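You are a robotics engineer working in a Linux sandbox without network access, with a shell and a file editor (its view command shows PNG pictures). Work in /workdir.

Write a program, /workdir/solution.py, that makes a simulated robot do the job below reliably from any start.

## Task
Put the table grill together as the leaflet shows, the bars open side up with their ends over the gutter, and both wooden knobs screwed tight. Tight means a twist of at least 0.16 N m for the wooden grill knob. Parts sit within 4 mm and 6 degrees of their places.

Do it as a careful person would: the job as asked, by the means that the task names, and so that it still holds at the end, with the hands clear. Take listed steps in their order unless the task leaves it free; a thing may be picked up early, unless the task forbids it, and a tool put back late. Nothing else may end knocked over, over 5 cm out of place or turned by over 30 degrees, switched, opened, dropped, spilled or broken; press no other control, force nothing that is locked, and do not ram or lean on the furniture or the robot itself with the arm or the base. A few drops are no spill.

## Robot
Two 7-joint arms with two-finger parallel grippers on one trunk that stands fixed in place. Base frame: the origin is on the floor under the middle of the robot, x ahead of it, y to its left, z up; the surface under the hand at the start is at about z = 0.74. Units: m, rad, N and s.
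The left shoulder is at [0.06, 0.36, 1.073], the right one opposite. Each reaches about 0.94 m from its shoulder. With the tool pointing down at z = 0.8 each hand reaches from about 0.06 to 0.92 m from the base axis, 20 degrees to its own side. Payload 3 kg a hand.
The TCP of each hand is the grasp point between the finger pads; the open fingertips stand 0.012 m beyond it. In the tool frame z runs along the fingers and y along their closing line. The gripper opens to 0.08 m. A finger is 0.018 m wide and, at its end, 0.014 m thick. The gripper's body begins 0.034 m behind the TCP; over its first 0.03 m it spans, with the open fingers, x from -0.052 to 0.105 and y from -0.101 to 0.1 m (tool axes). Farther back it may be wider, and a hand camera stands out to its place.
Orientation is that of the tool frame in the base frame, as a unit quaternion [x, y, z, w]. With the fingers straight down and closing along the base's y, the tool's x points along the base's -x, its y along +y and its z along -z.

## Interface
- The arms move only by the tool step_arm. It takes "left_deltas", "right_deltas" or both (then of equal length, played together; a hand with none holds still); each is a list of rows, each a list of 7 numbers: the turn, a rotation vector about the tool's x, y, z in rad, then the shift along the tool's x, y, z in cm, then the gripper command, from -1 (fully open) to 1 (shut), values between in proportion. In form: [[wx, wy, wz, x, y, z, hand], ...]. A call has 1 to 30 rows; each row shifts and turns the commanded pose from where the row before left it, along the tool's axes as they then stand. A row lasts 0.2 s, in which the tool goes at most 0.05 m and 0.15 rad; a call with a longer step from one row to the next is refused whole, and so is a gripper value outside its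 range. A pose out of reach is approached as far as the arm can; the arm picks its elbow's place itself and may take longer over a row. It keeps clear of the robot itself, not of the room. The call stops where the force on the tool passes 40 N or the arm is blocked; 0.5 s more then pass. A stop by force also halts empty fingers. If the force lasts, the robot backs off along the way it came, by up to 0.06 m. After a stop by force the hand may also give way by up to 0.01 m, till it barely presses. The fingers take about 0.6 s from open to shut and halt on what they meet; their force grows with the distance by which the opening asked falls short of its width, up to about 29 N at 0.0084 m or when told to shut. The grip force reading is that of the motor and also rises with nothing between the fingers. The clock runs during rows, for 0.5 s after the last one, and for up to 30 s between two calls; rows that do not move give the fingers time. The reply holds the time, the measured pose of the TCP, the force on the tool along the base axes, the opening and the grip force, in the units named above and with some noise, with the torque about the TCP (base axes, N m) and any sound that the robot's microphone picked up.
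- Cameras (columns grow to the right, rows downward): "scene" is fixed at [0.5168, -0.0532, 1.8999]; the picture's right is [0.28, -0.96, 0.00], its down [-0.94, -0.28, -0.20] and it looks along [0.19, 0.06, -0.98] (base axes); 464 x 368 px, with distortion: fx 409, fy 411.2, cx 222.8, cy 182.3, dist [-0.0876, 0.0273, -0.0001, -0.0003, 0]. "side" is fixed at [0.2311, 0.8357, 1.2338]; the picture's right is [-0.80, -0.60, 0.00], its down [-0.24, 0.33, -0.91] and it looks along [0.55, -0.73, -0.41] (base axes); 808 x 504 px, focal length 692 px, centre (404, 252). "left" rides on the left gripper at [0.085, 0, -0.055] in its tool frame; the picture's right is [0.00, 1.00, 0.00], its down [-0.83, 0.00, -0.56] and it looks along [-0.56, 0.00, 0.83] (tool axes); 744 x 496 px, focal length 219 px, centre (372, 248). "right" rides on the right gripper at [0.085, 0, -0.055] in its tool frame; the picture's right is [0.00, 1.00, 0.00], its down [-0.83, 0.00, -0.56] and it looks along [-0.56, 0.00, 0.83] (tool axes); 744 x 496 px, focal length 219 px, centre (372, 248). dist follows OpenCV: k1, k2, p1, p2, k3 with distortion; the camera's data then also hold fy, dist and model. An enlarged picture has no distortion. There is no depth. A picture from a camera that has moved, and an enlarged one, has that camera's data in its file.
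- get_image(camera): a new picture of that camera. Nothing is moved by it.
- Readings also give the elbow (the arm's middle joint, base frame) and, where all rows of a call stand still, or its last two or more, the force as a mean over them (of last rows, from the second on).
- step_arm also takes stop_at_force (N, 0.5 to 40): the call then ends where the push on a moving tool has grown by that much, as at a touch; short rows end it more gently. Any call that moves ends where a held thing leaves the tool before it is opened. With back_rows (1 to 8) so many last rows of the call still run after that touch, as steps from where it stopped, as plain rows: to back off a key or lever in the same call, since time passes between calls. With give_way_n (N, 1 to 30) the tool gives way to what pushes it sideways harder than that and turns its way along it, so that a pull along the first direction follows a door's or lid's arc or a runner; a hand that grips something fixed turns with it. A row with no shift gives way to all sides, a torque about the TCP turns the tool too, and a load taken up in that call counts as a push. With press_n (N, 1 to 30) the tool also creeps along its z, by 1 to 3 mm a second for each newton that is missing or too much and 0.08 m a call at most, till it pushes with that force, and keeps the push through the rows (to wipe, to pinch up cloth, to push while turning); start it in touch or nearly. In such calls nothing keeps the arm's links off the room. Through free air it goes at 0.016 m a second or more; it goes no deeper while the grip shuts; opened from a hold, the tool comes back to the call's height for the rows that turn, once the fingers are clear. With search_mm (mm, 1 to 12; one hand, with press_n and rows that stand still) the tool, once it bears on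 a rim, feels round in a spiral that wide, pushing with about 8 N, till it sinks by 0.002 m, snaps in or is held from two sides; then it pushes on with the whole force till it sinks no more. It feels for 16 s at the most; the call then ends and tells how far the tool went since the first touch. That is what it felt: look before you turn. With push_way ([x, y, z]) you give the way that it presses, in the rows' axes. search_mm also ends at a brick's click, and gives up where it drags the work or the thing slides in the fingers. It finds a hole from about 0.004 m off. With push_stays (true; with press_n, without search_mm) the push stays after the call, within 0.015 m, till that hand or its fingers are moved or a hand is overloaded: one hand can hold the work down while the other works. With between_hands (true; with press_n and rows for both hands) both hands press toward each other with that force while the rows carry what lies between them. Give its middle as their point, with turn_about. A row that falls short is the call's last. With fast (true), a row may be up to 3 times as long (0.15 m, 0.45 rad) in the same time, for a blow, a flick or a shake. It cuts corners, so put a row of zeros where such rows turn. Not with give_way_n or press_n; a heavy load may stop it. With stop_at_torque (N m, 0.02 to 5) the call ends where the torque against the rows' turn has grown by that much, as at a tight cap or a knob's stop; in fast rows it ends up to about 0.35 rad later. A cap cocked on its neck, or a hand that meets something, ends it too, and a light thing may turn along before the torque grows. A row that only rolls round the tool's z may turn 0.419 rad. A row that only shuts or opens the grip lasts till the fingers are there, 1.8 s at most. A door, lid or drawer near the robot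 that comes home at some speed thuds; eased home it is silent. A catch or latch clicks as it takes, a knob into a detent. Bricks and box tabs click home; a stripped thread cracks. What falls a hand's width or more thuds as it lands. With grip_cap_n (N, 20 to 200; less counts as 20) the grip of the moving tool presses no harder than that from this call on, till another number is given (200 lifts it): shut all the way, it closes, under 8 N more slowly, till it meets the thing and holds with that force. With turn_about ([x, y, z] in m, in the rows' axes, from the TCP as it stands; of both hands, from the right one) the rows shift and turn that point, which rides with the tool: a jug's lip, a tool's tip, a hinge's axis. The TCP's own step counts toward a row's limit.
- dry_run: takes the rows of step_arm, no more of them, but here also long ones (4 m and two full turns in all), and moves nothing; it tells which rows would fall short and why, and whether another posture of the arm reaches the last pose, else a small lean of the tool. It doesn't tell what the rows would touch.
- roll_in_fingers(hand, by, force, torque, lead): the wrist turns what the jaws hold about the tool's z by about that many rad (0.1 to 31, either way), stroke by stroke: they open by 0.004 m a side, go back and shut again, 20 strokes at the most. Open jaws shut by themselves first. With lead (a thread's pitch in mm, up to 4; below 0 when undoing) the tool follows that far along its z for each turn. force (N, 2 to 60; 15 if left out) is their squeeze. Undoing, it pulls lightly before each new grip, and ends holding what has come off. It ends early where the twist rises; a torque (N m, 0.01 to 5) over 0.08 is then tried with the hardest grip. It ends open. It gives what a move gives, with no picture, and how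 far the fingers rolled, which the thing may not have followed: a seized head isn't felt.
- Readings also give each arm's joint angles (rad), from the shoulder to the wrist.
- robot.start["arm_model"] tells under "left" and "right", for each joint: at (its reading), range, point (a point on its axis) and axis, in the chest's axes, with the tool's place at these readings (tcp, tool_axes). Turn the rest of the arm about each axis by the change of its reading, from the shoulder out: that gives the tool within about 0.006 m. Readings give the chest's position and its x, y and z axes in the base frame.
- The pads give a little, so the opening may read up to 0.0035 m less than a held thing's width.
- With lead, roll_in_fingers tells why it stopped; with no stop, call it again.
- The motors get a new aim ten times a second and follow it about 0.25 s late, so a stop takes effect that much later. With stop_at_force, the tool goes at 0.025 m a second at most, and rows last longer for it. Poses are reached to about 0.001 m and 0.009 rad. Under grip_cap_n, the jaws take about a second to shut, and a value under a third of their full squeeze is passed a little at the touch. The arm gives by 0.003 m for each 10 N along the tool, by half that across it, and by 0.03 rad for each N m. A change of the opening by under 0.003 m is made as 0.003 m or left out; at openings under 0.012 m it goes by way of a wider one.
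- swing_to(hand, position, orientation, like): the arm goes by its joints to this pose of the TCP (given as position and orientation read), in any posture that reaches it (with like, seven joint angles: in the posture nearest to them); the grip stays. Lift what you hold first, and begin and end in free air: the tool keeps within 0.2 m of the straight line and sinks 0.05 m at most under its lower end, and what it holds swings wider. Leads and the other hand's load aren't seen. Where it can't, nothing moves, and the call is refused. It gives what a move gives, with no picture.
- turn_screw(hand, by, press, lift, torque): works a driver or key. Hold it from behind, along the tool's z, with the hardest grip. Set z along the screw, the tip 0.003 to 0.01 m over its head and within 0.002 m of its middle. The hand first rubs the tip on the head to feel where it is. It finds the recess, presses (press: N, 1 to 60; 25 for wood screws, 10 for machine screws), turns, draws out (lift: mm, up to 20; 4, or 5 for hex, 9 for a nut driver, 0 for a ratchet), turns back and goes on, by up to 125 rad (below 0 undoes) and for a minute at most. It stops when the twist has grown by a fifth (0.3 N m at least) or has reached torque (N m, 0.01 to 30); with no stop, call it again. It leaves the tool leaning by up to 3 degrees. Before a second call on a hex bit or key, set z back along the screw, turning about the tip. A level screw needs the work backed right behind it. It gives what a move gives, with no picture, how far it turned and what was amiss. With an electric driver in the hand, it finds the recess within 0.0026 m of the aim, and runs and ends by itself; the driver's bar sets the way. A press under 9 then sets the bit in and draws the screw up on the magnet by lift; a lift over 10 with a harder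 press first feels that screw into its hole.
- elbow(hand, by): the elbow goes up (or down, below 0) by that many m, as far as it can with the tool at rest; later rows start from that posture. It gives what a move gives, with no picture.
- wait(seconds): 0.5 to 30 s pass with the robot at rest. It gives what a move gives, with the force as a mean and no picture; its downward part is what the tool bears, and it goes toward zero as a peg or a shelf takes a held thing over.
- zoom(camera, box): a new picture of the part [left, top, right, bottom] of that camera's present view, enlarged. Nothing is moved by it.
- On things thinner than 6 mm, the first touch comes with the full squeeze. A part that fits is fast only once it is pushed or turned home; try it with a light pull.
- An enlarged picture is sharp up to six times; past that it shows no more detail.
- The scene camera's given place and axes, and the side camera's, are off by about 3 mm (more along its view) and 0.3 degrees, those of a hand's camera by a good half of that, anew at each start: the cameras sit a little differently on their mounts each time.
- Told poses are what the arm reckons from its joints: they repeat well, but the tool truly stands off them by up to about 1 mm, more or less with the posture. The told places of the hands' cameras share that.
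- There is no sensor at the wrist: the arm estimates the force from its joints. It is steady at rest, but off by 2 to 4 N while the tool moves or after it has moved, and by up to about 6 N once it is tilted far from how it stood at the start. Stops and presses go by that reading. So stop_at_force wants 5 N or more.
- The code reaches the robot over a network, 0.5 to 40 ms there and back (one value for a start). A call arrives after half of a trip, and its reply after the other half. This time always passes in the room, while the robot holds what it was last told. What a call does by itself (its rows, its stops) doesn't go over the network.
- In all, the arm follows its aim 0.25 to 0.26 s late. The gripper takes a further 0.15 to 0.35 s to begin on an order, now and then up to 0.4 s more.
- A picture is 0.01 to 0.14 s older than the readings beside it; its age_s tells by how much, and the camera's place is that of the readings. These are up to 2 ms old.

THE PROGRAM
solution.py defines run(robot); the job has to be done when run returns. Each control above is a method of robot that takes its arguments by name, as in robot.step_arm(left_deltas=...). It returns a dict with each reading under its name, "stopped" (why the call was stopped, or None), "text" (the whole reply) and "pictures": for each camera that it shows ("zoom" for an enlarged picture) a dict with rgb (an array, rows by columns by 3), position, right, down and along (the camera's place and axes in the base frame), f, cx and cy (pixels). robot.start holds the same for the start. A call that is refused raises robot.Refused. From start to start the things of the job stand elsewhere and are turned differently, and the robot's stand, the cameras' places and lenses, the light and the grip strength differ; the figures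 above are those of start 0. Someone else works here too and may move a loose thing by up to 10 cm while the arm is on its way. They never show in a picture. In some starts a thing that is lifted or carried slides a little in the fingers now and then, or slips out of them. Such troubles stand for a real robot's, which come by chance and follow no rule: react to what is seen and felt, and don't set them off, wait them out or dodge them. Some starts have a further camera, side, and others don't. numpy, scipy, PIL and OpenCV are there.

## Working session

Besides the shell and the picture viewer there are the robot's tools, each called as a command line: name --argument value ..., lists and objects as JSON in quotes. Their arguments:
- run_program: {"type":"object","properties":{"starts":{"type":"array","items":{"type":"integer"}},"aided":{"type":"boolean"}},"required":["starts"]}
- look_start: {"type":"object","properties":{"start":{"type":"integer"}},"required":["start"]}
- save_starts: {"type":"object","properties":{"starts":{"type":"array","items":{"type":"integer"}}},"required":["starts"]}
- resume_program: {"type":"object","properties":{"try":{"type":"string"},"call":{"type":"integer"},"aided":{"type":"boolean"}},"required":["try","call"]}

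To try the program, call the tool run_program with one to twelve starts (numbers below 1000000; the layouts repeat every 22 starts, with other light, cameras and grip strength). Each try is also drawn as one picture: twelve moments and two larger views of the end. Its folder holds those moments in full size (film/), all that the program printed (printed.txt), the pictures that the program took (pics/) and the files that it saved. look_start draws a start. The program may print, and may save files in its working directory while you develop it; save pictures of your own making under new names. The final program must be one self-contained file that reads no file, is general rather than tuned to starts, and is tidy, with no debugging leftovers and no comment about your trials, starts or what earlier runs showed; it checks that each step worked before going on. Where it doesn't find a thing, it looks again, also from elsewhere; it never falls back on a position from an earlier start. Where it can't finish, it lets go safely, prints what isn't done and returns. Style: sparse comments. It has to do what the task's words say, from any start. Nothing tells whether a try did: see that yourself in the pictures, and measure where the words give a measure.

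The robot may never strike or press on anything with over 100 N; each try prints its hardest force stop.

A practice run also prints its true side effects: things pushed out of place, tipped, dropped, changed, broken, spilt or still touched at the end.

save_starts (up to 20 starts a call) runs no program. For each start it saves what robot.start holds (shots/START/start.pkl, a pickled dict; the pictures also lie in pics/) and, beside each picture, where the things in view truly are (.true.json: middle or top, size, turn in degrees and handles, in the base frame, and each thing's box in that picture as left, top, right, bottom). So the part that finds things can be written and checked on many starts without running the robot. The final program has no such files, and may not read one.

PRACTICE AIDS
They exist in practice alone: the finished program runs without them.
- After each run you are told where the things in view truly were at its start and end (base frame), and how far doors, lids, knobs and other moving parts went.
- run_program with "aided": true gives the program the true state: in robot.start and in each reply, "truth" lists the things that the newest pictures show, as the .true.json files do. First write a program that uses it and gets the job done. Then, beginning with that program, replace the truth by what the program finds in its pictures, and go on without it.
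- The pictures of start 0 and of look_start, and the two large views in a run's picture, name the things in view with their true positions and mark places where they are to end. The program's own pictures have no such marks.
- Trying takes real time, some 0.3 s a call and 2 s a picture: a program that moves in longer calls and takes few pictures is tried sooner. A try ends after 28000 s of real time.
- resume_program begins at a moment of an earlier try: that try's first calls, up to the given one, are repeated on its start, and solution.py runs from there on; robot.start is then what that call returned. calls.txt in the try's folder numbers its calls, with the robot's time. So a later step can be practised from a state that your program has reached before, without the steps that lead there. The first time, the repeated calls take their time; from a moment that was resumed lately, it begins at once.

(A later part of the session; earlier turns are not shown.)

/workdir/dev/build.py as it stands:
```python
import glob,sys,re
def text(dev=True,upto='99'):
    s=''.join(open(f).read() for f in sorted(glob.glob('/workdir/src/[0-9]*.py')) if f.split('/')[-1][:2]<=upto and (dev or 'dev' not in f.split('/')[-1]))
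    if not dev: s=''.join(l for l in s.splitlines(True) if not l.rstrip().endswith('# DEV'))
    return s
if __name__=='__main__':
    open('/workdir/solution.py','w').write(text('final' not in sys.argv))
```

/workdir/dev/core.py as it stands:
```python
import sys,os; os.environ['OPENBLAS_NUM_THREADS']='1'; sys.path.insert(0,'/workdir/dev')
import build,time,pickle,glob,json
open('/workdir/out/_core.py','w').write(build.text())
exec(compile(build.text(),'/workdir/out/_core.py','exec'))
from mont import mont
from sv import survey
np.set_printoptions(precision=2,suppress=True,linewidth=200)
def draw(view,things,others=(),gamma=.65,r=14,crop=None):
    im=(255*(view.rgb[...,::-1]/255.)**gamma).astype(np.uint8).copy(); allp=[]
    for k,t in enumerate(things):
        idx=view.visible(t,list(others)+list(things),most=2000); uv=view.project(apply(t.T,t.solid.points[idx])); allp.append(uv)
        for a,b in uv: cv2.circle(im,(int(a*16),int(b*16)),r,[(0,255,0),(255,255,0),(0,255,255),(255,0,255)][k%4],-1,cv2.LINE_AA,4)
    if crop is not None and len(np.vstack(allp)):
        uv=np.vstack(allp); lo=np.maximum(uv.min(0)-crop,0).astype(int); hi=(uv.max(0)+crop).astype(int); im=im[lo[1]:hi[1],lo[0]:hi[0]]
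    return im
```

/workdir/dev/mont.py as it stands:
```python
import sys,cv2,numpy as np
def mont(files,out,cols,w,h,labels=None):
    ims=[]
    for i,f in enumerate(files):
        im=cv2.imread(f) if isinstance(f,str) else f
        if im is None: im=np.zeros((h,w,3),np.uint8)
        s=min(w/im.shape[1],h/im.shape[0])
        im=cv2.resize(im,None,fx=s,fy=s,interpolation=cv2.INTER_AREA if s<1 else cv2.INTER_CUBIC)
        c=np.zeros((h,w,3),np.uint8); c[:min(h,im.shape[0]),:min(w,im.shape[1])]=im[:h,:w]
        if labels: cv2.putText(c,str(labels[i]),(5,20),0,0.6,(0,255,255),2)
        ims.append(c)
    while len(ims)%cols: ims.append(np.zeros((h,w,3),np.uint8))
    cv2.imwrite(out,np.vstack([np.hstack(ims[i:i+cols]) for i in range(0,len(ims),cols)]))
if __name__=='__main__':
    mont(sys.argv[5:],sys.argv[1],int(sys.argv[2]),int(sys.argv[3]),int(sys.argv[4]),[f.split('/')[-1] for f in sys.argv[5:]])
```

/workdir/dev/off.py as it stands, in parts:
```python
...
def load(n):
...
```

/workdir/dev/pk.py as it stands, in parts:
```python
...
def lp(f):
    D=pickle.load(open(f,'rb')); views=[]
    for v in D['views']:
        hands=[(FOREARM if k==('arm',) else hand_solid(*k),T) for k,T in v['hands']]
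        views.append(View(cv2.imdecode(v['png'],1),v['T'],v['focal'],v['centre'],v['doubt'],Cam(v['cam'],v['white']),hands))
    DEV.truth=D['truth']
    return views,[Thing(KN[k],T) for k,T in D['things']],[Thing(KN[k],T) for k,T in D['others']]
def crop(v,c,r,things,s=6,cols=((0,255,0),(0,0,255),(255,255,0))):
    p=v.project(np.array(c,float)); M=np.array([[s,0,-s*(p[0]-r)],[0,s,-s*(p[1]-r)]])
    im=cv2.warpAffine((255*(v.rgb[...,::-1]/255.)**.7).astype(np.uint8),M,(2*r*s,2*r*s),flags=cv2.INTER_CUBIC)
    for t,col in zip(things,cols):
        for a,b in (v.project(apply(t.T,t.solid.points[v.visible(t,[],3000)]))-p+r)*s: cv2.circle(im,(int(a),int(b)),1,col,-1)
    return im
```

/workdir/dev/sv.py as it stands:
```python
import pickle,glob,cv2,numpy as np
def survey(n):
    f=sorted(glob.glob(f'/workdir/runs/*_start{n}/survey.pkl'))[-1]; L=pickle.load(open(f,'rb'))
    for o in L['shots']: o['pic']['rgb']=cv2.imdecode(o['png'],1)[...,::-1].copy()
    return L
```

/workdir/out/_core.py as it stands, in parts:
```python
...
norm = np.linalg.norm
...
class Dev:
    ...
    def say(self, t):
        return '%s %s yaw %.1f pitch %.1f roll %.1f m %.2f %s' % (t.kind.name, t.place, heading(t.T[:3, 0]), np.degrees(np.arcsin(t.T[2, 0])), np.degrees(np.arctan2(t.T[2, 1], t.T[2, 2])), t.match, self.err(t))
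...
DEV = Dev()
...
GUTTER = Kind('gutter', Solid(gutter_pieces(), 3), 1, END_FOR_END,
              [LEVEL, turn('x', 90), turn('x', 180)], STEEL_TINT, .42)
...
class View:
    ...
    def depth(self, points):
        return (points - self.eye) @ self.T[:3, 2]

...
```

```bash
cd /workdir && sed -n 1,20p runs/018_start25/log.txt | cut -c1-220; sed -n 144,163p runs/018_start25/log.txt | cut -c1-220; ls runs/018_start25/*survey*; cat dev/pk.py dev/t_plan.py
```

```text
[1 4s]    swung right (0.33 0.13) [ -42.9  -51.7   19.6  170.9   52.    61.7 -101.4]
[3 8s]    swung left (0.64 0.26) [ -42.9  -51.3   19.4  170.7   51.6   62.  -101.4]
[5 9s] pads left 0.67 [ 0.5 -0.5  1.1]
[6 9s] pads right 0.62 [-0.9 -1.5  2.7]
[15 13s]    swung left (0.45 0.13) [ 2.8 37.3 -0.7 69.8  0.8 85.1  2. ]
[18 18s]    swung right (0.78 0.26) [ 2.6 37.1 -0.4 70.   0.6 84.8  2.2]
[26 24s] survey body [ 721.1 -119.7  741.1] yaw -3.3 pitch 0.0 roll 0.0 m 0.43 err[1.2 0.8 1.1] 0
[26 24s]   parts (4 2 1 6 2) 
      gutter [ 751.  -391.1  765.8] yaw 180.0 pitch -0.3 roll -172.5 m 0.43 err[ 1.  -1.1  3.8] 0 
      bar [808.9 349.7 770.2] yaw 4.0 pitch 0.7 roll -0.3 m 0.39 err[ 0.9 -0.3  4.2] 1
[26 24s] body way ((721 -119 -3) (684 -44 -3) (690 -38 -18) (690 -38 -33) (690 -38 -48) (672 -32 -63) (650 -30 -90)) ([-105.    86.5   65. ] [105.  -86.5  65. ])
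[34 67s]    body [ 720.  -120.4  741.1] yaw -3.3 pitch 0.0 roll 0.0 m 0.41 err[0.1 0.1 1.1] 0
[43 94s] slid None ((3.10 23.10 [-7.  -3.2 -0.2] (2.24 0.33)) (3.10 23.30 [ 8.6  3.9 -1. ] (1.83 0.30)))
[48 97s]    body [650.  -28.1 741. ] yaw -89.3 pitch -0.1 roll -0.0 m 0.44 err[ 0.5 -0.4  1. ] 0
[48 97s] == fill brick [94.5  0.  32.5]
[48 97s] plan 7.72 right [ 678.8 -444.8  763.5] [-0.  0. 14.] [ 0.  0. -1.]
[50 106s]    swung left (0.54 0.26) [ -42.9  -51.6   19.4  170.9   52.    61.9 -101.5]
[54 112s]   seen brick [ 679.6 -443.8  762.4] yaw -0.2 pitch 0.8 roll 0.0 m 0.59 err[ 1.6  0.2 -0.6] 1
[54 112s] !!!!!!!! TROUBLE there is no room to take the brick so
[59 119s]    swung right (1.02 0.22) [ -43.   -51.7   19.5  171.    52.    61.9 -101.7]
[312 495s]   before -0.95
[316 499s]    body [650.2 -27.7 741.4] yaw -89.2 pitch 0.0 roll 0.0 m 0.42 err[ 0.7 -0.   1.4] 0
[316 499s]   left bearer [721.6 -26.6 818.5] yaw 90.6 pitch -0.1 roll -0.8 m 0.66 err[0.6 0.4 1.5] 0 miss (0.53 0.75) [-0.1 -0.5  0.1]
[316 499s] == fill gutter [   0.  -103.5   57. ]
[316 499s] shove inf inf None
[316 499s] !!!!!!!! TROUBLE no gutter can be taken
[321 508s]    swung right (0.47 0.19) [ -43.1  -51.3   19.5  170.6   51.9   62.  -101.7]
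[331 513s]    swung left (0.21 0.13) [ 4.4 33.2 -0.8 76.4  1.2 82.4  3.5]
[334 517s]    swung right (0.26 0.07) [ 1.6 32.9 -0.8 77.   0.6 82.1  0.8]
[342 524s] survey body [650.7 -27.9 741.1] yaw -89.2 pitch -0.0 roll 0.0 m 0.42 err[ 1.2 -0.2  1.1] 0
[342 524s]   review brick [ 652.  -122.6  773.1] yaw 0.8 pitch 0.2 roll 0.1 m 0.69 err[1.  0.4 1.1] 0 (0.48 0.23) 0.67
[342 524s]   review brick [649.1  66.6 773.3] yaw 0.4 pitch 0.3 roll 0.5 m 0.65 err[1.1 0.6 1.3] 1 (0.41 0.69) 0.65
[342 524s]   review brick [650.6 -59.4 773. ] yaw 1.1 pitch 0.4 roll 0.2 m 0.71 err[0.6 0.6 1. ] 0 (0.77 0.49) 0.70
[342 524s]   review brick [650.2   4.4 773.2] yaw 0.8 pitch 0.2 roll 0.4 m 0.69 err[1.2 0.4 1.2] 0 (0.87 0.41) 0.69
[342 524s]   review bearer [578.4 -30.  812. ] yaw 90.8 pitch -0.0 roll -0.8 m 0.65 err[ 0.4 -0.   1. ] 0 (1.16 0.79) 0.65
[342 524s]   review bearer [722.2 -26.8 818. ] yaw 90.8 pitch 0.0 roll -0.8 m 0.60 err[1.2 0.2 1. ] 0 (0.49 0.79) 0.60
[342 524s]   parts (4 2 1 6 2)
[342 524s] == fill gutter [   0.  -103.5   57. ]
[342 524s] shove inf inf None
[342 524s] !!!!!!!! TROUBLE no gutter can be taken
runs/018_start25/d026_survey.jpg
runs/018_start25/d026_survey.pkl
runs/018_start25/d080_survey.jpg
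runs/018_start25/d080_survey.pkl
runs/018_start25/d135_survey.jpg
runs/018_start25/d135_survey.pkl
runs/018_start25/d189_survey.jpg
runs/018_start25/d189_survey.pkl
runs/018_start25/d219_survey.jpg
runs/018_start25/d219_survey.pkl
runs/018_start25/d342_survey.jpg
runs/018_start25/d342_survey.pkl
runs/018_start25/d370_survey.jpg
runs/018_start25/d370_survey.pkl
runs/018_start25/d398_survey.jpg
runs/018_start25/d398_survey.pkl
runs/018_start25/d426_survey.jpg
runs/018_start25/d426_survey.pkl
runs/018_start25/d454_survey.jpg
runs/018_start25/d454_survey.pkl
runs/018_start25/d482_survey.jpg
runs/018_start25/d482_survey.pkl
from core import *
KN={k.name:k for k in [BODY]+PARTS}
class Cam:
    def __init__(s,name,white): s.name=name; s.fix=np.eye(4); s.white=white
def lp(f):
    D=pickle.load(open(f,'rb')); views=[]
    for v in D['views']:
        hands=[(FOREARM if k==('arm',) else hand_solid(*k),T) for k,T in v['hands']]
        views.append(View(cv2.imdecode(v['png'],1),v['T'],v['focal'],v['centre'],v['doubt'],Cam(v['cam'],v['white']),hands))
    DEV.truth=D['truth']
    return views,[Thing(KN[k],T) for k,T in D['things']],[Thing(KN[k],T) for k,T in D['others']]
def crop(v,c,r,things,s=6,cols=((0,255,0),(0,0,255),(255,255,0))):
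    p=v.project(np.array(c,float)); M=np.array([[s,0,-s*(p[0]-r)],[0,s,-s*(p[1]-r)]])
    im=cv2.warpAffine((255*(v.rgb[...,::-1]/255.)**.7).astype(np.uint8),M,(2*r*s,2*r*s),flags=cv2.INTER_CUBIC)
    for t,col in zip(things,cols):
        for a,b in (v.project(apply(t.T,t.solid.points[v.visible(t,[],3000)]))-p+r)*s: cv2.circle(im,(int(a),int(b)),1,col,-1)
    return im
from off import *
class R:
    def __init__(s,n): s.start=pickle.load(open(f'../shots/{n}/start.pkl','rb'))
DEV.log=lambda *a: a[0]=='shove' and print('   ',*map(DEV.fmt,a))
for n in map(int,sys.argv[1:]):
    V=load(n); sc=V['scene']; hv=[V[k] for k in ('watchl','watchr','topl','topr','midl','midr')]
    b=find_body(sc,hv); balance_white(sc,[b]); job=Job(R(n)); job.body=b
    job.parts=[t for t in DEV.true_things() if t.kind is not BODY]; T0=time.time(); out=[]; job.room=room=Room(sc,job.things)
    for t in job.parts:
        if t.kind is KNOB and abs(t.T[2,0])<.5 : t.T=t.T
    job.ground=ConvexHull(np.vstack([apply(t.T,t.solid.corners)[:,:2] for t in job.things])).equations
    for k,step in enumerate(STEPS):
        T=station(job.rig.arms,b,room,job.loose)
        if T is not b.T: out.append('(%d,%d %s)'%(*T[:2,3],'ok' if wall_grips(job.rig.arms,body_way(b,T,room,job.loose),job.parts) else 'NOGRIP')); job.shift_body(T)
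        out.append('|')
        for slot in sorted(step, key=lambda slot: apply(job.body.T, slot.T[:3, 3])[1]):
            loose=[p for p in job.loose if p.kind is slot.kind]; route=Route(job,slot)
            cost,take=route.best_take(loose)
            out.append('%s%.0f%s'%(take[0].name[0],cost,'*'*bool(route.onward(take[0],take[3],2)[1])) if take else 'NONE')
            if not take: route.best_shove(loose,cost)
            th=take[1] if take else loose[0]; th.T=b.T@slot.T; job.filled[slot]=th
    print(n,*out,'%.0fs'%(time.time()-T0))
```

```bash
cd /workdir/dev && cat > t1.py <<'E'
from pk import *
ims=[]
for f in ('026','342','482'):
    views,things,others=lp(f'../runs/018_start25/d{f}_survey.pkl')
    g=[t for t in things if t.kind is GUTTER][0]
    print(DEV.say(g), [t for t in DEV.truth if 'gutter' in t['name']])
    row=[]
    for v in (views[0],views[2],views[4]):
        r=int(150*v.focal/v.depth(g.place)); 
        row.append(cv2.resize(crop(v,g.place,r,[],2),(450,450)))
    ims.append(np.hstack(row))
cv2.imwrite('../out/a.png',np.vstack(ims[:2]))
E
python3 t1.py; cat core.py; grep -n "gutter" ../runs/017_start3/log.txt | head
```

```text
gutter [ 751.01 -391.06  765.77] yaw 180.0 pitch -0.3 roll -172.5 m 0.00 err[ 1.01 -1.06  3.77] 0 [{'name': 'grease gutter', 'centre': [0.75, -0.39, 0.762], 'size': [0.264, 0.029, 0.022], 'yaw': 0.0, 'tilt': 0, 'foot_top_z': [0.751, 0.773]}]
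gutter [ 750.98 -390.27  765.11] yaw -179.9 pitch -0.4 roll -177.8 m 0.00 err[ 0.98 -0.27  3.11] 0 [{'name': 'grease gutter', 'centre': [0.75, -0.39, 0.762], 'size': [0.264, 0.029, 0.022], 'yaw': 0.0, 'tilt': 0, 'foot_top_z': [0.751, 0.773]}]
gutter [ 751.04 -390.22  764.45] yaw -180.0 pitch -0.2 roll -178.7 m 0.00 err[ 1.04 -0.22  2.45] 0 [{'name': 'grease gutter', 'centre': [0.75, -0.39, 0.762], 'size': [0.264, 0.029, 0.022], 'yaw': 0.0, 'tilt': 0, 'foot_top_z': [0.751, 0.773]}]
import sys,os; os.environ['OPENBLAS_NUM_THREADS']='1'; sys.path.insert(0,'/workdir/dev')
import build,time,pickle,glob,json
open('/workdir/out/_core.py','w').write(build.text())
exec(compile(build.text(),'/workdir/out/_core.py','exec'))
from mont import mont
from sv import survey
np.set_printoptions(precision=2,suppress=True,linewidth=200)
def draw(view,things,others=(),gamma=.65,r=14,crop=None):
    im=(255*(view.rgb[...,::-1]/255.)**gamma).astype(np.uint8).copy(); allp=[]
    for k,t in enumerate(things):
        idx=view.visible(t,list(others)+list(things),most=2000); uv=view.project(apply(t.T,t.solid.points[idx])); allp.append(uv)
        for a,b in uv: cv2.circle(im,(int(a*16),int(b*16)),r,[(0,255,0),(255,255,0),(0,255,255),(255,0,255)][k%4],-1,cv2.LINE_AA,4)
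    if crop is not None and len(np.vstack(allp)):
        uv=np.vstack(allp); lo=np.maximum(uv.min(0)-crop,0).astype(int); hi=(uv.max(0)+crop).astype(int); im=im[lo[1]:hi[1],lo[0]:hi[0]]
    return im
9:      gutter [ 749.9 -393.   759.1] yaw 0.0 pitch 0.2 roll -2.9 m 0.36 err[-0.1 -3.  -2.9] 0 
100:[185 280s] == fill gutter [   0.  -103.5   57. ]
102:[188 286s]   seen gutter [ 751.8 -390.3  761.8] yaw 0.0 pitch -0.3 roll -0.4 m 0.43 err[ 1.8 -0.3 -0.2] 0
103:[190 288s]   seen gutter [ 751.7 -390.4  762. ] yaw 0.0 pitch -0.2 roll -0.3 m 0.38 err[ 1.7 -0.4 -0. ] 0
107:[199 300s]   held gutter [546.3 -32.2 830. ] yaw 90.1 pitch 0.1 roll 0.7 m 0.50 err[ 0.3 -0.2 -0. ] 0 slid [ 2.   0.1 -0.  -0.7 -0.5  0.1]
110:[203 307s]   held gutter [547.  -29.6 797.7] yaw 90.1 pitch -0.1 roll -0.2 m 0.52 err[ 0.   0.4 -0.3] 0 slid [-0.9  0.1 -0.1  0.6 -0.  -0. ]
113:[207 311s]   left gutter [547.4 -30.3 796.3] yaw 90.1 pitch 0.2 roll 0.8 m 0.40 err[ 0.4 -0.3 -0.7] 0 miss (0.78 0.81) [ 0.5  0.3 -0.5]
133:[246 353s]   review gutter [547.  -30.1 797.7] yaw 90.2 pitch -0.3 roll 0.3 m 0.48 err[-0.  -0.1  0.7] 0 (0.81 0.38)
271:[481 860s]   review gutter [546.8 -30.2 797. ] yaw 90.1 pitch -0.1 roll 0.1 m 0.45 err[-0.2 -0.2  0. ] 0 (0.50 0.18)
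294:[512 919s]   review gutter [546.7 -30.2 797.5] yaw 90.2 pitch -0.3 roll 0.3 m 0.43 err[-0.3 -0.2  0.5] 0 (0.80 0.41)
```

View /workdir/out/a.png

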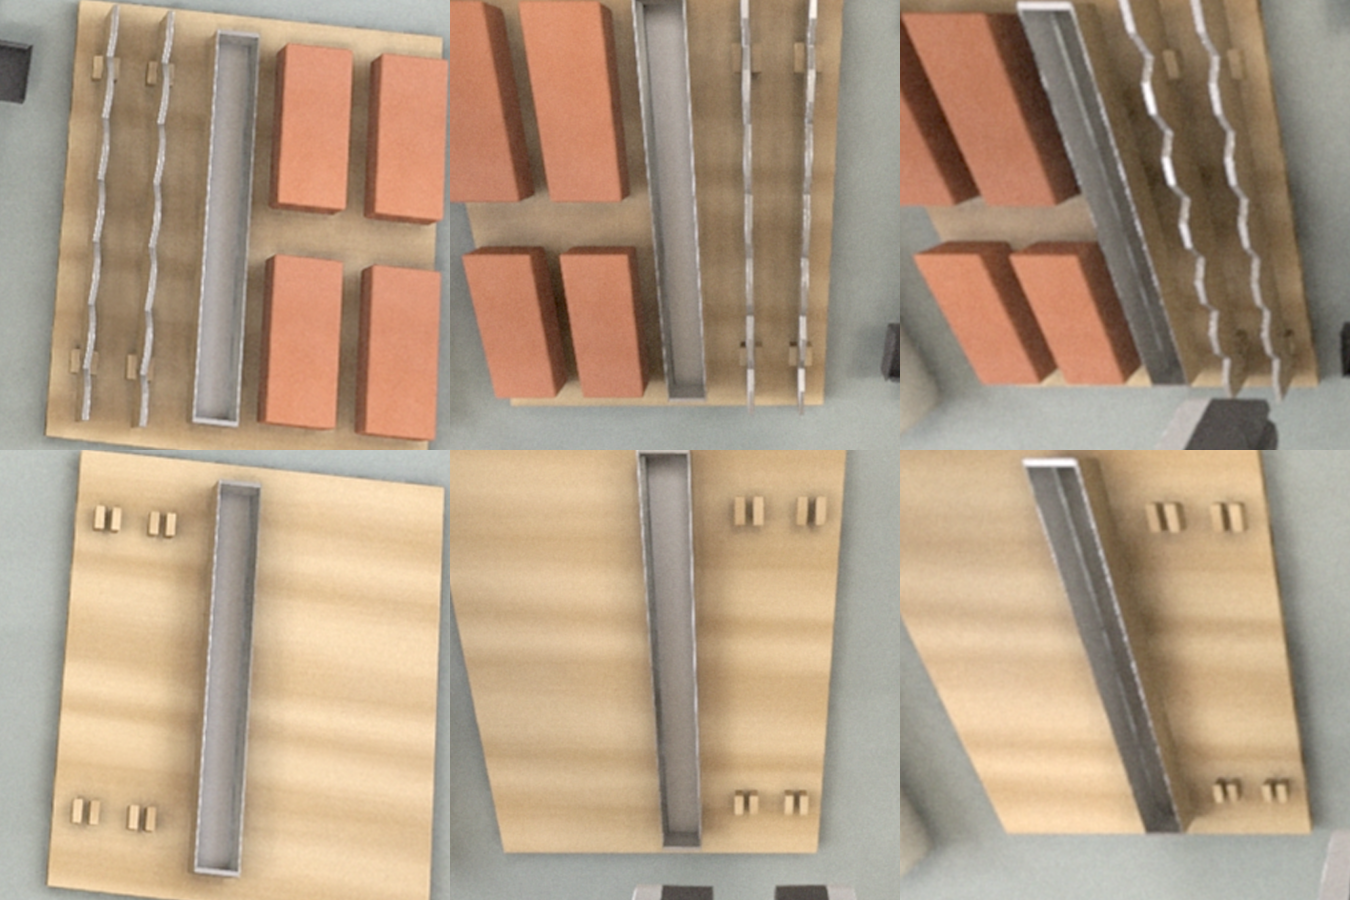

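```bash
cd /workdir && grep -n "" runs/018_start12/log.txt | grep -v review | sed -n '/fill bar/,$p' | tail -75 | cut -c1-200 | head -45; ls runs/018_start12/ | tail -22
```

```text
202:[400 612s]    body [659.7 -65.3 740.1] yaw -90.1 pitch -0.0 roll -0.1 m 0.41 err[-0.8 -0.3  0.1] 0
203:[400 612s] == fill bar [-63.   -6.4  87.4]
204:[400 612s] plan 3.22 left [787.9 404.9 764.9] [-0.  10.9 13.6] [ 0.  0. -1.]
205:[402 617s]    swung right (0.46 0.33) [ -43.   -51.5   19.4  170.9   52.1   61.9 -101.9]
206:[406 622s]   seen bar [787.9 403.5 764.7] yaw -12.3 pitch 0.0 roll 1.2 m 0.55 err[-0.1 -0.5 -1.3] 0
207:[408 624s]   seen bar [788.1 403.5 765.4] yaw -12.3 pitch -0.2 roll 1.2 m 0.56 err[ 0.1 -0.5 -0.6] 0
208:[410 628s]   down -0.02 [-0.5 -0.  -0. ] [-1.6  0.6  2.9] 7.80
209:[411 629s]   shut 2.60 29.90 [-2.8  0.6  4.6]
210:[417 636s]    body [660.  -65.2 740. ] yaw -90.0 pitch -0.0 roll -0.1 m 0.36 err[-0.5 -0.2 -0. ] 0
211:[417 636s]   held bar [654.9  -2.  862.8] yaw 0.4 pitch 2.2 roll 0.1 m 0.46 err[-0.1 -0.  -0.2] 2 slid [-0.5  0.6 -0.6 -0.2 -0.1 -0.2]
212:[419 643s]   lowered (0 0) 0.10 [-0.9 -0.9  0.1] [-0.8 -0.6  3.1]
213:[421 643s]    body [660.  -65.  739.8] yaw -90.1 pitch -0.0 roll -0.1 m 0.34 err[-0.5 -0.  -0.2] 0
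214:[421 643s]   held bar [653.   -3.4 827.3] yaw -0.2 pitch 2.1 roll -2.0 m 0.41 err[-0.  -0.4 -0.7] 2 slid [-0.1 -0.3  0.5  1.6  0.1  0.1]
215:[421 643s]   before 0.20
216:[425 647s]    body [660.  -65.  739.7] yaw -90.1 pitch -0.0 roll -0.2 m 0.36 err[-0.5 -0.  -0.3] 0
217:[425 647s]   left bar [653.   -3.3 826.9] yaw 0.0 pitch 2.2 roll -4.2 m 0.44 err[-0.  -0.3 -1.1] 2 miss (1.59 4.21) [-0.9 -1.3 -0.2]
218:[425 647s] == fill bar [-105.    -6.4   87.4]
219:[425 647s] !!!!!!!! TROUBLE no bar is in sight
220:[430 656s]    swung left (0.22 0.12) [ -42.8  -51.4   19.3  170.8   51.8   61.7 -101.5]
221:[440 660s]    swung left (0.25 0.31) [ 4.9 32.6 -1.2 77.5  1.3 81.8  3.7]
222:[443 665s]    swung right (0.18 0.31) [ 2.1 32.4 -1.7 77.7  1.2 81.9  0.2]
223:[451 671s] survey body [660.  -65.4 739.6] yaw -90.1 pitch 0.0 roll -0.2 m 0.39 err[-0.5 -0.4 -0.4] 0
230:[451 671s]   parts (4 2 1 5 2)
231:[451 671s] == fill bar [-105.    -6.4   87.4]
232:[451 671s] !!!!!!!! TROUBLE no bar is in sight
233:[456 704s]    swung right (0.64 0.06) [ -42.8  -51.7   19.4  171.    51.9   61.7 -101.5]
234:[458 709s]    swung left (0.52 0.21) [ -42.9  -51.4   19.4  170.8   51.7   61.7 -101.5]
235:[468 714s]    swung left (0.42 0.17) [ 1.6 34.  -0.2 75.2  0.5 82.9  1.2]
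236:[471 718s]    swung right (1.13 0.05) [ 3.9 34.3 -0.6 74.8  1.1 82.9  3.1]
237:[479 724s] survey body [659.9 -65.5 739.6] yaw -90.1 pitch 0.1 roll -0.2 m 0.40 err[-0.6 -0.5 -0.4] 0
244:[479 724s]   parts (4 2 1 5 2)
245:[479 724s] body way ((659 -65 -90) (660 -70 -90)) ([-141.5   42.    78. ] [162.  -0.  63.])
246:[486 759s]    body [659.7 -65.4 739.9] yaw -90.1 pitch 0.0 roll -0.2 m 0.39 err[-0.8 -0.4 -0.1] 0
247:[491 769s] slid None ((3.10 30.10 [-5.1  8.2  4.7] (4.51 0.33)) (39.80 29.90 [ 4.5  8.  -0.7] (4.69 0.34)))
248:[496 772s]    body [659.5 -65.3 739.9] yaw -90.2 pitch -0.0 roll -0.2 m 0.39 err[-1.  -0.3 -0.1] 0
249:[496 772s] == fill bar [-105.    -6.4   87.4]
250:[496 772s] !!!!!!!! TROUBLE no bar is in sight
251:[502 782s]    swung right (0.41 0.25) [ -43.   -51.4   19.5  170.8   52.1   61.8 -101.8]
252:[505 788s]    swung left (0.46 0.26) [ -42.8  -51.5   19.2  170.9   51.9   61.7 -101.6]
253:[515 792s]    swung left (0.58 0.24) [ 1.5 33.2 -0.5 76.4  0.4 82.6  1.1]
254:[518 797s]    swung right (0.36 0.31) [ 4.5 33.5 -1.1 76.   1.2 82.7  3. ]
255:[526 803s] survey body [659.7 -65.7 739.7] yaw -90.3 pitch 0.0 roll -0.2 m 0.40 err[-0.8 -0.7 -0.3] 0
262:[526 803s]   parts (4 2 1 5 2)
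263:[526 803s] == fill bar [-105.    -6.4   87.4]
264:[526 803s] !!!!!!!! TROUBLE no bar is in sight
d421_held.pkl
d425_left.jpg
d425_left.pkl
d451_survey.jpg
d451_survey.pkl
d479_survey.jpg
d479_survey.pkl
d526_survey.jpg
d526_survey.pkl
d554_survey.jpg
d554_survey.pkl
d601_survey.jpg
d601_survey.pkl
d629_survey.jpg
d629_survey.pkl
film
film.png
log.txt
pics
printed.txt
room.png
solution.py
```

```bash
cd /workdir && grep -n "" runs/018_start24/log.txt | grep -v -E "review|swung" | sed -n '/fill bar/,$p' | cut -c1-200 | head -120
```

```text
157:[277 405s] == fill bar [105.   -6.4  87.4]
158:[277 405s] plan 2.00 left [816.1 345.  766.9] [ 0.  10.9 13.6] [-0.  0. -1.]
161:[283 418s]   seen bar [816.5 344.9 766.7] yaw -179.0 pitch 0.7 roll -0.1 m 0.45 err[ 0.5 -0.1  0.7] 1
162:[285 420s]   seen bar [816.3 345.1 766.5] yaw -178.9 pitch 0.4 roll -0.2 m 0.47 err[0.3 0.1 0.5] 0
163:[287 423s]   down -0.48 [ 0.6 -0.3 -0.5] [-0.7 -0.2  3.2] 7.90
164:[288 424s]   shut 2.40 41.80 [0.6 0.  3.9]
165:[294 432s]    body [632.4  70.6 740.2] yaw -90.4 pitch 0.1 roll 0.1 m 0.28 err[-0.1 -0.4  0.2] 0
166:[294 432s]   held bar [625.6 -35.7 859.7] yaw 179.6 pitch -2.8 roll 1.0 m 0.44 err[ 0.6  0.3 -0.3] 3 slid [-0.1 -0.4  0.5  1.2 -0.4  0.1]
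167:[297 440s]   lowered (0 0) 0.39 [ 1.1 -0.6  0.4] [ 0.5 -0.8  3.7]
168:[299 440s]    body [632.5  70.9 740.3] yaw -90.3 pitch 0.0 roll 0.1 m 0.35 err[-0.  -0.1  0.3] 0
169:[299 440s]   held bar [626.3 -34.6 828.7] yaw 179.7 pitch -2.6 roll -2.0 m 0.44 err[0.3 0.4 0.7] 3 slid [-0.1  0.  -0.6 -2.1 -0.1 -0.1]
170:[299 440s]   before -0.31
171:[303 444s]    body [632.3  71.  740.4] yaw -90.3 pitch 0.0 roll 0.1 m 0.31 err[-0.2  0.   0.4] 0
172:[303 444s]   left bar [625.4 -34.  828.3] yaw 179.7 pitch -2.3 roll -1.0 m 0.39 err[ 0.4 -0.   0.3] 2 miss (0.45 1.05) [ 0.2 -0.2  0.3]
173:[303 444s] == fill bar [63.  -6.4 87.4]
174:[303 444s] plan 2.15 left [814.4 459.3 766.4] [-0.  10.9 13.6] [ 0.  0. -1.]
175:[306 451s]   seen bar [814.5 458.9 766.8] yaw 0.9 pitch -0.6 roll 0.2 m 0.49 err[ 0.5 -0.1  0.8] 1
176:[308 452s]   seen bar [814.5 458.8 766.9] yaw 0.9 pitch -0.3 roll -0.1 m 0.51 err[ 0.5 -0.2  0.9] 0
177:[310 456s]   down -0.37 [ 0.  -0.1 -0.4] [ 1.9 -1.6  2.5] 8.80
178:[311 457s]   shut 2.40 42.10 [ 1.  -2.2  3.6]
179:[314 460s]    ! step_arm stopped in row 5 (left hand): the held thing left the tool | 
180:[314 460s] !!!!!!!! TROUBLE stopped in row 5 (left hand): the held thing left the tool; the commanded pose is now the measured one
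184:[342 484s] survey body [632.3  70.7 740.2] yaw -90.4 pitch 0.1 roll 0.1 m 0.38 err[-0.2 -0.3  0.2] 0
187:[342 484s]   parts (4 2 1 5 2) 
188:      bar [580.9 535.3 753.5] yaw 91.5 pitch 0.6 roll 4.3 m 0.37 err[-0.1 -0.7  5.5] 1
189:[342 484s] == fill bar [63.  -6.4 87.4]
190:[342 484s] plan 1.99 left [814.8 421.2 766.8] [-0.  10.9 13.6] [ 0.  0. -1.]
192:[347 521s]   seen bar [815.  420.8 766.2] yaw 1.0 pitch -0.2 roll -0.1 m 0.47 err[ 0.  -0.2  0.2] 0
193:[349 522s]   seen bar [815.1 421.  766.6] yaw 1.0 pitch -0.2 roll -0.3 m 0.52 err[ 0.1 -0.   0.6] 0
194:[351 526s]   down 0.63 [ 0.5 -1.   0.7] [0.5 0.7 1.9] 8.00
195:[352 527s]   shut 2.20 41.90 [0.6 1.7 2.1]
196:[358 534s]    body [632.6  70.7 740.4] yaw -90.4 pitch 0.1 roll 0.1 m 0.31 err[ 0.1 -0.3  0.4] 0
197:[358 534s]   held bar [624.6   8.6 861.7] yaw -0.2 pitch 2.6 roll 0.5 m 0.48 err[0.6 0.6 0.7] 3 slid [ 0.1  0.6  0.5 -0.7 -0.1 -0.1]
198:[361 543s]   lowered (0 0) 0.36 [ 1.2 -0.2  0.4] [-0.6 -1.3  2.4]
199:[363 543s]    body [632.1  71.2 740.6] yaw -90.3 pitch 0.1 roll 0.1 m 0.33 err[-0.4  0.2  0.6] 0
200:[363 543s]   held bar [627.    7.7 828.3] yaw -0.2 pitch 2.4 roll -2.7 m 0.41 err[0.  0.7 0.3] 2 slid [-0.2 -0.1  0.2  2.5  0.1  0. ]
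201:[363 543s]   before 0.34
202:[367 546s]    body [632.5  71.1 740.6] yaw -90.3 pitch 0.0 roll 0.1 m 0.34 err[-0.   0.1  0.6] 0
203:[367 546s]   left bar [626.4   7.6 827.8] yaw 0.0 pitch 2.4 roll -3.8 m 0.46 err[ 0.4  0.6 -0.2] 2 miss (1.11 3.79) [ 0.8 -0.7 -0.3]
204:[367 546s] == fill bar [21.  -6.4 87.4]
205:[367 546s] plan 1.91 left [815.7 382.9 766.4] [-0.  10.9 13.6] [ 0.  0. -1.]
206:[370 552s]   seen bar [816.  383.  768.1] yaw 0.8 pitch -1.4 roll -0.8 m 0.46 err[ 1.  -0.   2.1] 1
207:[372 553s]   seen bar [815.8 382.9 766.8] yaw 0.9 pitch -0.5 roll -0.5 m 0.52 err[ 0.8 -0.1  0.8] 1
208:[374 557s]   down 0.63 [ 0.7 -0.3  0.7] [0.2 0.5 1.8] 8.20
209:[375 558s]   shut 2.20 41.50 [ 1.4 -0.4  2.3]
210:[381 565s]    body [632.7  71.3 740.5] yaw -90.3 pitch 0.0 roll 0.1 m 0.31 err[0.2 0.3 0.5] 0
211:[381 565s]   held bar [625.8  50.9 863.4] yaw -0.4 pitch 2.6 roll 1.0 m 0.44 err[-0.2 -0.1  0.4] 3 slid [ 0.1  0.7  0.1 -1.4 -0.4 -0.1]
212:[384 573s]   lowered (0 0) 1.41 [ 1.1 -0.8  1.4] [0.2 0.7 5.7]
213:[386 573s]    body [632.3  71.2 740.4] yaw -90.3 pitch 0.0 roll 0.1 m 0.33 err[-0.2  0.2  0.4] 0
214:[386 573s]   held bar [627.2  49.7 829.2] yaw -0.3 pitch 2.3 roll -0.1 m 0.37 err[0.2 0.7 0.2] 2 slid [-0.1  0.1  0.2 -0.3  0.  -0. ]
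215:[386 573s]   before 0.19
216:[390 578s]    body [632.6  71.  740.4] yaw -90.3 pitch 0.0 roll 0.1 m 0.30 err[0.1 0.  0.4] 0
217:[390 578s]   left bar [627.   49.4 827.7] yaw 0.2 pitch 2.4 roll -5.0 m 0.39 err[-0.   0.4 -0.3] 2 miss (1.24 4.97) [ 1.  -0.7 -0.1]
218:[390 578s] !!!!!!!! TROUBLE the bar has not settled in its place
222:[417 602s] survey body [632.4  70.8 740.2] yaw -90.4 pitch 0.1 roll 0.0 m 0.37 err[-0.1 -0.2  0.2] 0
226:[417 602s]   parts (4 2 1 5 2) 
227:      bar [581.  535.2 753.8] yaw 91.6 pitch 0.6 roll 4.1 m 0.36 err[-0.  -0.8  5.8] 1
228:[417 602s] body way ((632 70 -90) (610 -150 -90)) ([-141.5   42.    78. ] [162.  -0.  63.])
229:[424 638s]    body [632.4  70.8 740.1] yaw -90.4 pitch -0.0 roll 0.0 m 0.36 err[-0.1 -0.2  0.1] 0
230:[430 654s]    ! step_arm stopped in row 12 (left hand): the force on the tool passed its limit at 46 N (the readings are from after the stop) | 
231:[430 654s] slid stopped in row 12 (left hand): the force on the tool passed its limit at 46 N (the readings are from after the stop); the commanded pose is now the measured one ((2.90 42.20 [-3.  
232:[435 657s]    body [ 612.3 -126.8  740.4] yaw -89.9 pitch -0.1 roll 0.1 m 0.36 err[-0.2  0.2  0.4] 0
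233:[435 657s] !!!!!!!! TROUBLE the body did not follow
238:[466 688s] survey body [ 612.3 -126.8  740.4] yaw -89.9 pitch -0.0 roll 0.1 m 0.35 err[-0.2  0.2  0.4] 0
242:[466 688s]   parts (4 2 1 4 2) 
243:      bar [580.7 535.5 752.7] yaw 91.6 pitch 0.4 roll 5.1 m 0.39 err[-0.3 -0.5  4.7] 1
244:[466 688s] body way ((612 -126 -89) (640 -50 -90)) ([-141.5   42.    78. ] [162.  -0.  63.])
245:[473 723s]    body [ 612.3 -126.9  740.4] yaw -89.9 pitch -0.1 roll 0.1 m 0.38 err[-0.2  0.1  0.4] 0
246:[478 736s] slid None ((2.90 42.20 [ -2.  -12.9   2. ] (6.78 0.37)) (39.80 42.30 [-2.2 -7.4 -2.4] (5.61 0.28)))
247:[484 740s]    body [638.2 -56.4 740.2] yaw -89.6 pitch -0.1 roll 0.0 m 0.36 err[-0.3  0.6  0.2] 0
248:[484 740s] == fill bar [21.  -6.4 87.4]
249:[484 740s] plan 3.80 left [812.9 535.3 766.3] [-0.  10.9 13.6] [ 0.  0. -1.]
251:[490 751s]   seen bar [813.4 534.7 766.9] yaw 0.9 pitch -0.5 roll -0.2 m 0.44 err[ 0.4 -0.3  0.9] 1
252:[492 752s]   seen bar [813.4 534.8 766.9] yaw 0.9 pitch -0.4 roll -0.4 m 0.51 err[ 0.4 -0.2  0.9] 0
253:[494 756s]   down 0.06 [-0.1  0.6  0.1] [ 0.4 -0.7  3.9] 7.90
254:[495 757s]   shut 2.40 42.20 [ 1.  -1.4  2.7]
255:[502 766s]    body [638.5 -56.1 740.2] yaw -89.6 pitch -0.0 roll -0.0 m 0.28 err[0.  0.9 0.2] 0
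256:[502 766s]   held bar [632.3 -76.7 862. ] yaw 0.7 pitch 3.0 roll 0.8 m 0.42 err[0.3 0.3 1. ] 3 slid [-0.   0.8 -0.2 -1.  -0.3 -0.2]
257:[504 773s]    ! step_arm stopped in row 18 (left hand): the force on the tool changed by as much as was asked | 
258:[504 773s]   lowered (0 0) 10.86 [ 0.8 -0.7 10.9] [ 1.5 -1.   3.6]
259:[506 775s]    ! step_arm stopped in row 5 (left hand): the force on the tool changed by as much as was asked | 
260:[506 775s]   lowered (1 0) 10.96 [ 0.7  0.4 11. ] [ 0.4 -1.3  2. ]
261:[508 778s]    ! step_arm stopped in row 5 (left hand): the force on the tool changed by as much as was asked | 
262:[508 778s]   lowered (-1 0) 11.40 [-0.3 -0.9 11.4] [ 1.1 -0.7  2.5]
263:[510 780s]    ! step_arm stopped in row 5 (left hand): the force on the tool changed by as much as was asked | 
264:[510 780s]   lowered (0 1) 11.10 [-0.1 -0.4 11.2] [ 0.4 -0.5  1.3]
265:[512 783s]    ! step_arm stopped in row 5 (left hand): the force on the tool changed by as much as was asked | 
266:[512 783s]   lowered (0 -1) 11.13 [ 0.6 -0.2 11.2] [-0.8  0.2  1.4]
267:[514 785s]    ! step_arm stopped in row 5 (left hand): the force on the tool changed by as much as was asked | 
268:[514 785s]   lowered (1.80 0.00) 10.92 [ 0.1  1.1 10.9] [-1.1  1.1  3.6]
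269:[516 788s]    ! step_arm stopped in row 4 (left hand): the force on the tool changed by as much as was asked | 
270:[516 788s]   lowered (-1.80 0.00) 11.68 [-0.3 -0.9 11.7] [ 0.4 -0.2  2. ]
271:[518 790s]    ! step_arm stopped in row 6 (left hand): the force on the tool changed by as much as was asked | 
272:[518 790s]   lowered (0.00 1.80) 11.05 [ 0.2 -0.4 11.1] [ 1.  -0.4  2.6]
273:[520 793s]    ! step_arm stopped in row 5 (left hand): the force on the tool changed by as much as was asked | 
274:[520 793s]   lowered (0.00 -1.80) 11.07 [-0.7 -0.  11.1] [ 1.  -1.8  3.1]
275:[526 795s]    body [638.4 -56.  740.2] yaw -89.5 pitch -0.0 roll -0.1 m 0.30 err[-0.1  1.   0.2] 0
276:[526 795s]   held bar [632.6 -76.6 860.7] yaw 0.4 pitch 2.0 roll -0.9 m 0.42 err[0.6 0.4 0.7] 2 slid [ 0.  -0.1  0.1  1.   0.3 -0. ]
277:[529 803s]    ! step_arm stopped in row 19 (left hand): the force on the tool changed by as much as was asked | 
278:[529 803s]   lowered (0 0) 10.70 [-0.8 -0.7 10.7] [ 0.  -1.5  2.1]
279:[531 805s]    ! step_arm stopped in row 5 (left hand): the force on the tool changed by as much as was asked | 
280:[531 805s]   lowered (1 0) 10.76 [ 0.1  0.1 10.8] [-0.1 -1.4  2.3]
281:[533 808s]    ! step_arm stopped in row 5 (left hand): the force on the tool changed by as much as was asked | 
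282:[533 808s]   lowered (-1 0) 11.82 [-0.3 -0.3 11.8] [ 0.6 -2.5  1.1]
283:[535 810s]    ! step_arm stopped in row 5 (left hand): the force on the tool changed by as much as was asked | 
284:[535 810s]   lowered (0 1) 10.84 [ 0.  -0.3 10.9] [ 1.5 -1.2  2.6]
285:[537 813s]    ! step_arm stopped in row 5 (left hand): the force on the tool changed by as much as was asked | 
286:[537 813s]   lowered (0 -1) 10.68 [ 0.3 -0.4 10.7] [ 1.3 -1.5  3. ]
287:[539 815s]    ! step_arm stopped in row 4 (left hand): the force on the tool changed by as much as was asked | 
288:[539 815s]   lowered (1.80 0.00) 10.80 [ 0.3  0.6 10.8] [-1.2  1.   2.7]
289:[541 818s]    ! step_arm stopped in row 6 (left hand): the force on the tool changed by as much as was asked | 
290:[541 818s]   lowered (-1.80 0.00) 11.50 [-0.3 -0.9 11.5] [-0.4 -2.9  2.5]
291:[543 820s]    ! step_arm stopped in row 5 (left hand): the force on the tool changed by as much as was asked | 
292:[543 820s]   lowered (0.00 1.80) 11.39 [-0.3  0.1 11.4] [ 1.  -1.7  1.9]
293:[545 823s]    ! step_arm stopped in row 5 (left hand): the force on the tool changed by as much as was asked | 
294:[545 823s]   lowered (0.00 -1.80) 10.78 [ 0.4 -0.4 10.8] [ 0.8 -1.3  1.6]
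295:[551 825s]    body [638.6 -56.1 740.1] yaw -89.5 pitch -0.0 roll -0.1 m 0.30 err[0.1 0.9 0.1] 0
296:[551 825s]   held bar [632.1 -77.1 861.7] yaw 0.5 pitch 1.9 roll 0.4 m 0.42 err[0.1 0.9 0.7] 2 slid [ 0.1  0.1 -0.2 -0.5  0.2 -0. ]
297:[553 831s]    ! step_arm stopped in row 18 (left hand): the force on the tool changed by as much as was asked | 
298:[553 831s]   lowered (0 0) 10.98 [ 0.6 -0.2 11. ] [-0.1 -0.3  2.3]
```

```bash
cd /workdir/dev && cat > t1.py <<'E'
from pk import *
ims=[]
for f,c in (('018_start12/d451',(798,444,773)),('018_start24/d342',(817,465,770))):
    views,things,others=lp(f'../runs/{f}_survey.pkl')
    c=np.array(c,float)
    print([t for t in DEV.truth if 'bar' in t['name'] and norm(np.array(t['centre'])*1000-c)<20])
    row=[]
    for v in (views[0],views[1],views[3]):
        r=int(130*v.focal/v.depth(c)); 
        row.append(cv2.resize(crop(v,c,r,[],3),(560,560),interpolation=cv2.INTER_AREA))
    ims.append(np.hstack(row))
cv2.imwrite('../out/a.png',np.vstack(ims[:2]))
import collections
for r in sorted(glob.glob('../runs/01[678]_*')):
    fs=sorted(glob.glob(r+'/d*_survey.pkl')+glob.glob(r+'/d*_left.pkl'),key=lambda f:int(f.split('/d')[-1].split('_')[0]))
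    D=pickle.load(open(fs[-1],'rb'))
    print(r[8:],{n:[t['tilt'] for t in D['truth'] if t['name'].endswith(n) and (t['centre'][2]>.79 or n=='brick')] for n in ('bar','bearer','gutter','brick')})
E
python3 t1.py
```

```text
[{'name': 'grill bar', 'centre': [0.798, 0.444, 0.773], 'size': [0.024, 0.196, 0.017], 'yaw': 78.0, 'tilt': 100, 'foot_top_z': [0.76, 0.786]}]
[{'name': 'grill bar', 'centre': [0.816, 0.465, 0.77], 'size': [0.024, 0.196, 0.017], 'yaw': -89.0, 'tilt': 73, 'foot_top_z': [0.757, 0.784]}]
016_start0 {'bar': [3, 2, 2, 2, 2, 3], 'bearer': [0, 0], 'gutter': [0], 'brick': [0, 0, 0, 0]}
016_start13 {'bar': [3, 2, 2, 3, 2, 2], 'bearer': [0, 0], 'gutter': [0], 'brick': [0, 0, 0, 0]}
016_start15 {'bar': [2, 2, 2, 2, 3, 2], 'bearer': [0, 0], 'gutter': [0], 'brick': [0, 0, 0, 0]}
016_start6 {'bar': [2, 2, 2, 3, 3, 3], 'bearer': [0, 0], 'gutter': [0], 'brick': [0, 0, 0, 0]}
017_start1 {'bar': [3, 3, 2, 3, 2, 3], 'bearer': [0, 0], 'gutter': [0], 'brick': [0, 0, 0, 0]}
017_start12 {'bar': [3, 2, 3, 3, 2, 3], 'bearer': [0, 0], 'gutter': [0], 'brick': [0, 0, 0, 0]}
017_start14 {'bar': [], 'bearer': [], 'gutter': [], 'brick': [0, 0, 0, 0]}
017_start16 {'bar': [3, 3, 3, 3, 2, 3], 'bearer': [0, 0], 'gutter': [0], 'brick': [0, 0, 0, 0]}
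017_start17 {'bar': [2, 3, 2, 2, 2, 3], 'bearer': [0, 0], 'gutter': [0], 'brick': [0, 0, 0, 0]}
017_start19 {'bar': [2, 3, 2, 2, 3, 2], 'bearer': [0, 0], 'gutter': [0], 'brick': [0, 0, 0, 0]}
017_start2 {'bar': [2, 2, 3, 3, 3, 3], 'bearer': [0, 0], 'gutter': [0], 'brick': [0, 0, 0, 0]}
017_start20 {'bar': [3, 3, 2, 3, 3, 3], 'bearer': [0, 0], 'gutter': [0], 'brick': [0, 0, 0, 0]}
017_start3 {'bar': [2, 2, 3, 3, 2, 3], 'bearer': [0, 0], 'gutter': [0], 'brick': [0, 0, 0, 0]}
017_start5 {'bar': [3, 2, 3, 2, 2, 3], 'bearer': [0, 0], 'gutter': [0], 'brick': [0, 0, 0, 0]}
017_start7 {'bar': [], 'bearer': [], 'gutter': [], 'brick': [0, 0, 0, 0]}
017_start9 {'bar': [2, 2, 3, 2, 2, 3], 'bearer': [0, 0], 'gutter': [0], 'brick': [0, 0, 0, 0]}
018_start12 {'bar': [3, 2, 3, 3, 2], 'bearer': [0, 0], 'gutter': [0], 'brick': [0, 0, 0, 0]}
018_start14 {'bar': [3, 2, 3, 3, 3, 2], 'bearer': [0, 0], 'gutter': [0], 'brick': [0, 0, 0, 0]}
018_start24 {'bar': [2, 3, 2], 'bearer': [0, 0], 'gutter': [0], 'brick': [0, 0, 0, 0]}
018_start25 {'bar': [], 'bearer': [0, 0], 'gutter': [], 'brick': [0, 0, 0, 0]}
018_start26 {'bar': [3, 2, 2, 2, 3, 2], 'bearer': [0, 0], 'gutter': [0], 'brick': [0, 0, 0, 0]}
018_start30 {'bar': [3, 2, 2, 2, 2, 2], 'bearer': [0, 0], 'gutter': [0], 'brick': [0, 0, 0, 0]}
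018_start32 {'bar': [3, 2, 2, 2, 3, 2], 'bearer': [0, 0], 'gutter': [0], 'brick': [0, 0, 0, 0]}
018_start7 {'bar': [2, 3, 3, 2, 3, 2], 'bearer': [0, 0], 'gutter': [0], 'brick': [0, 0, 0, 0]}
```

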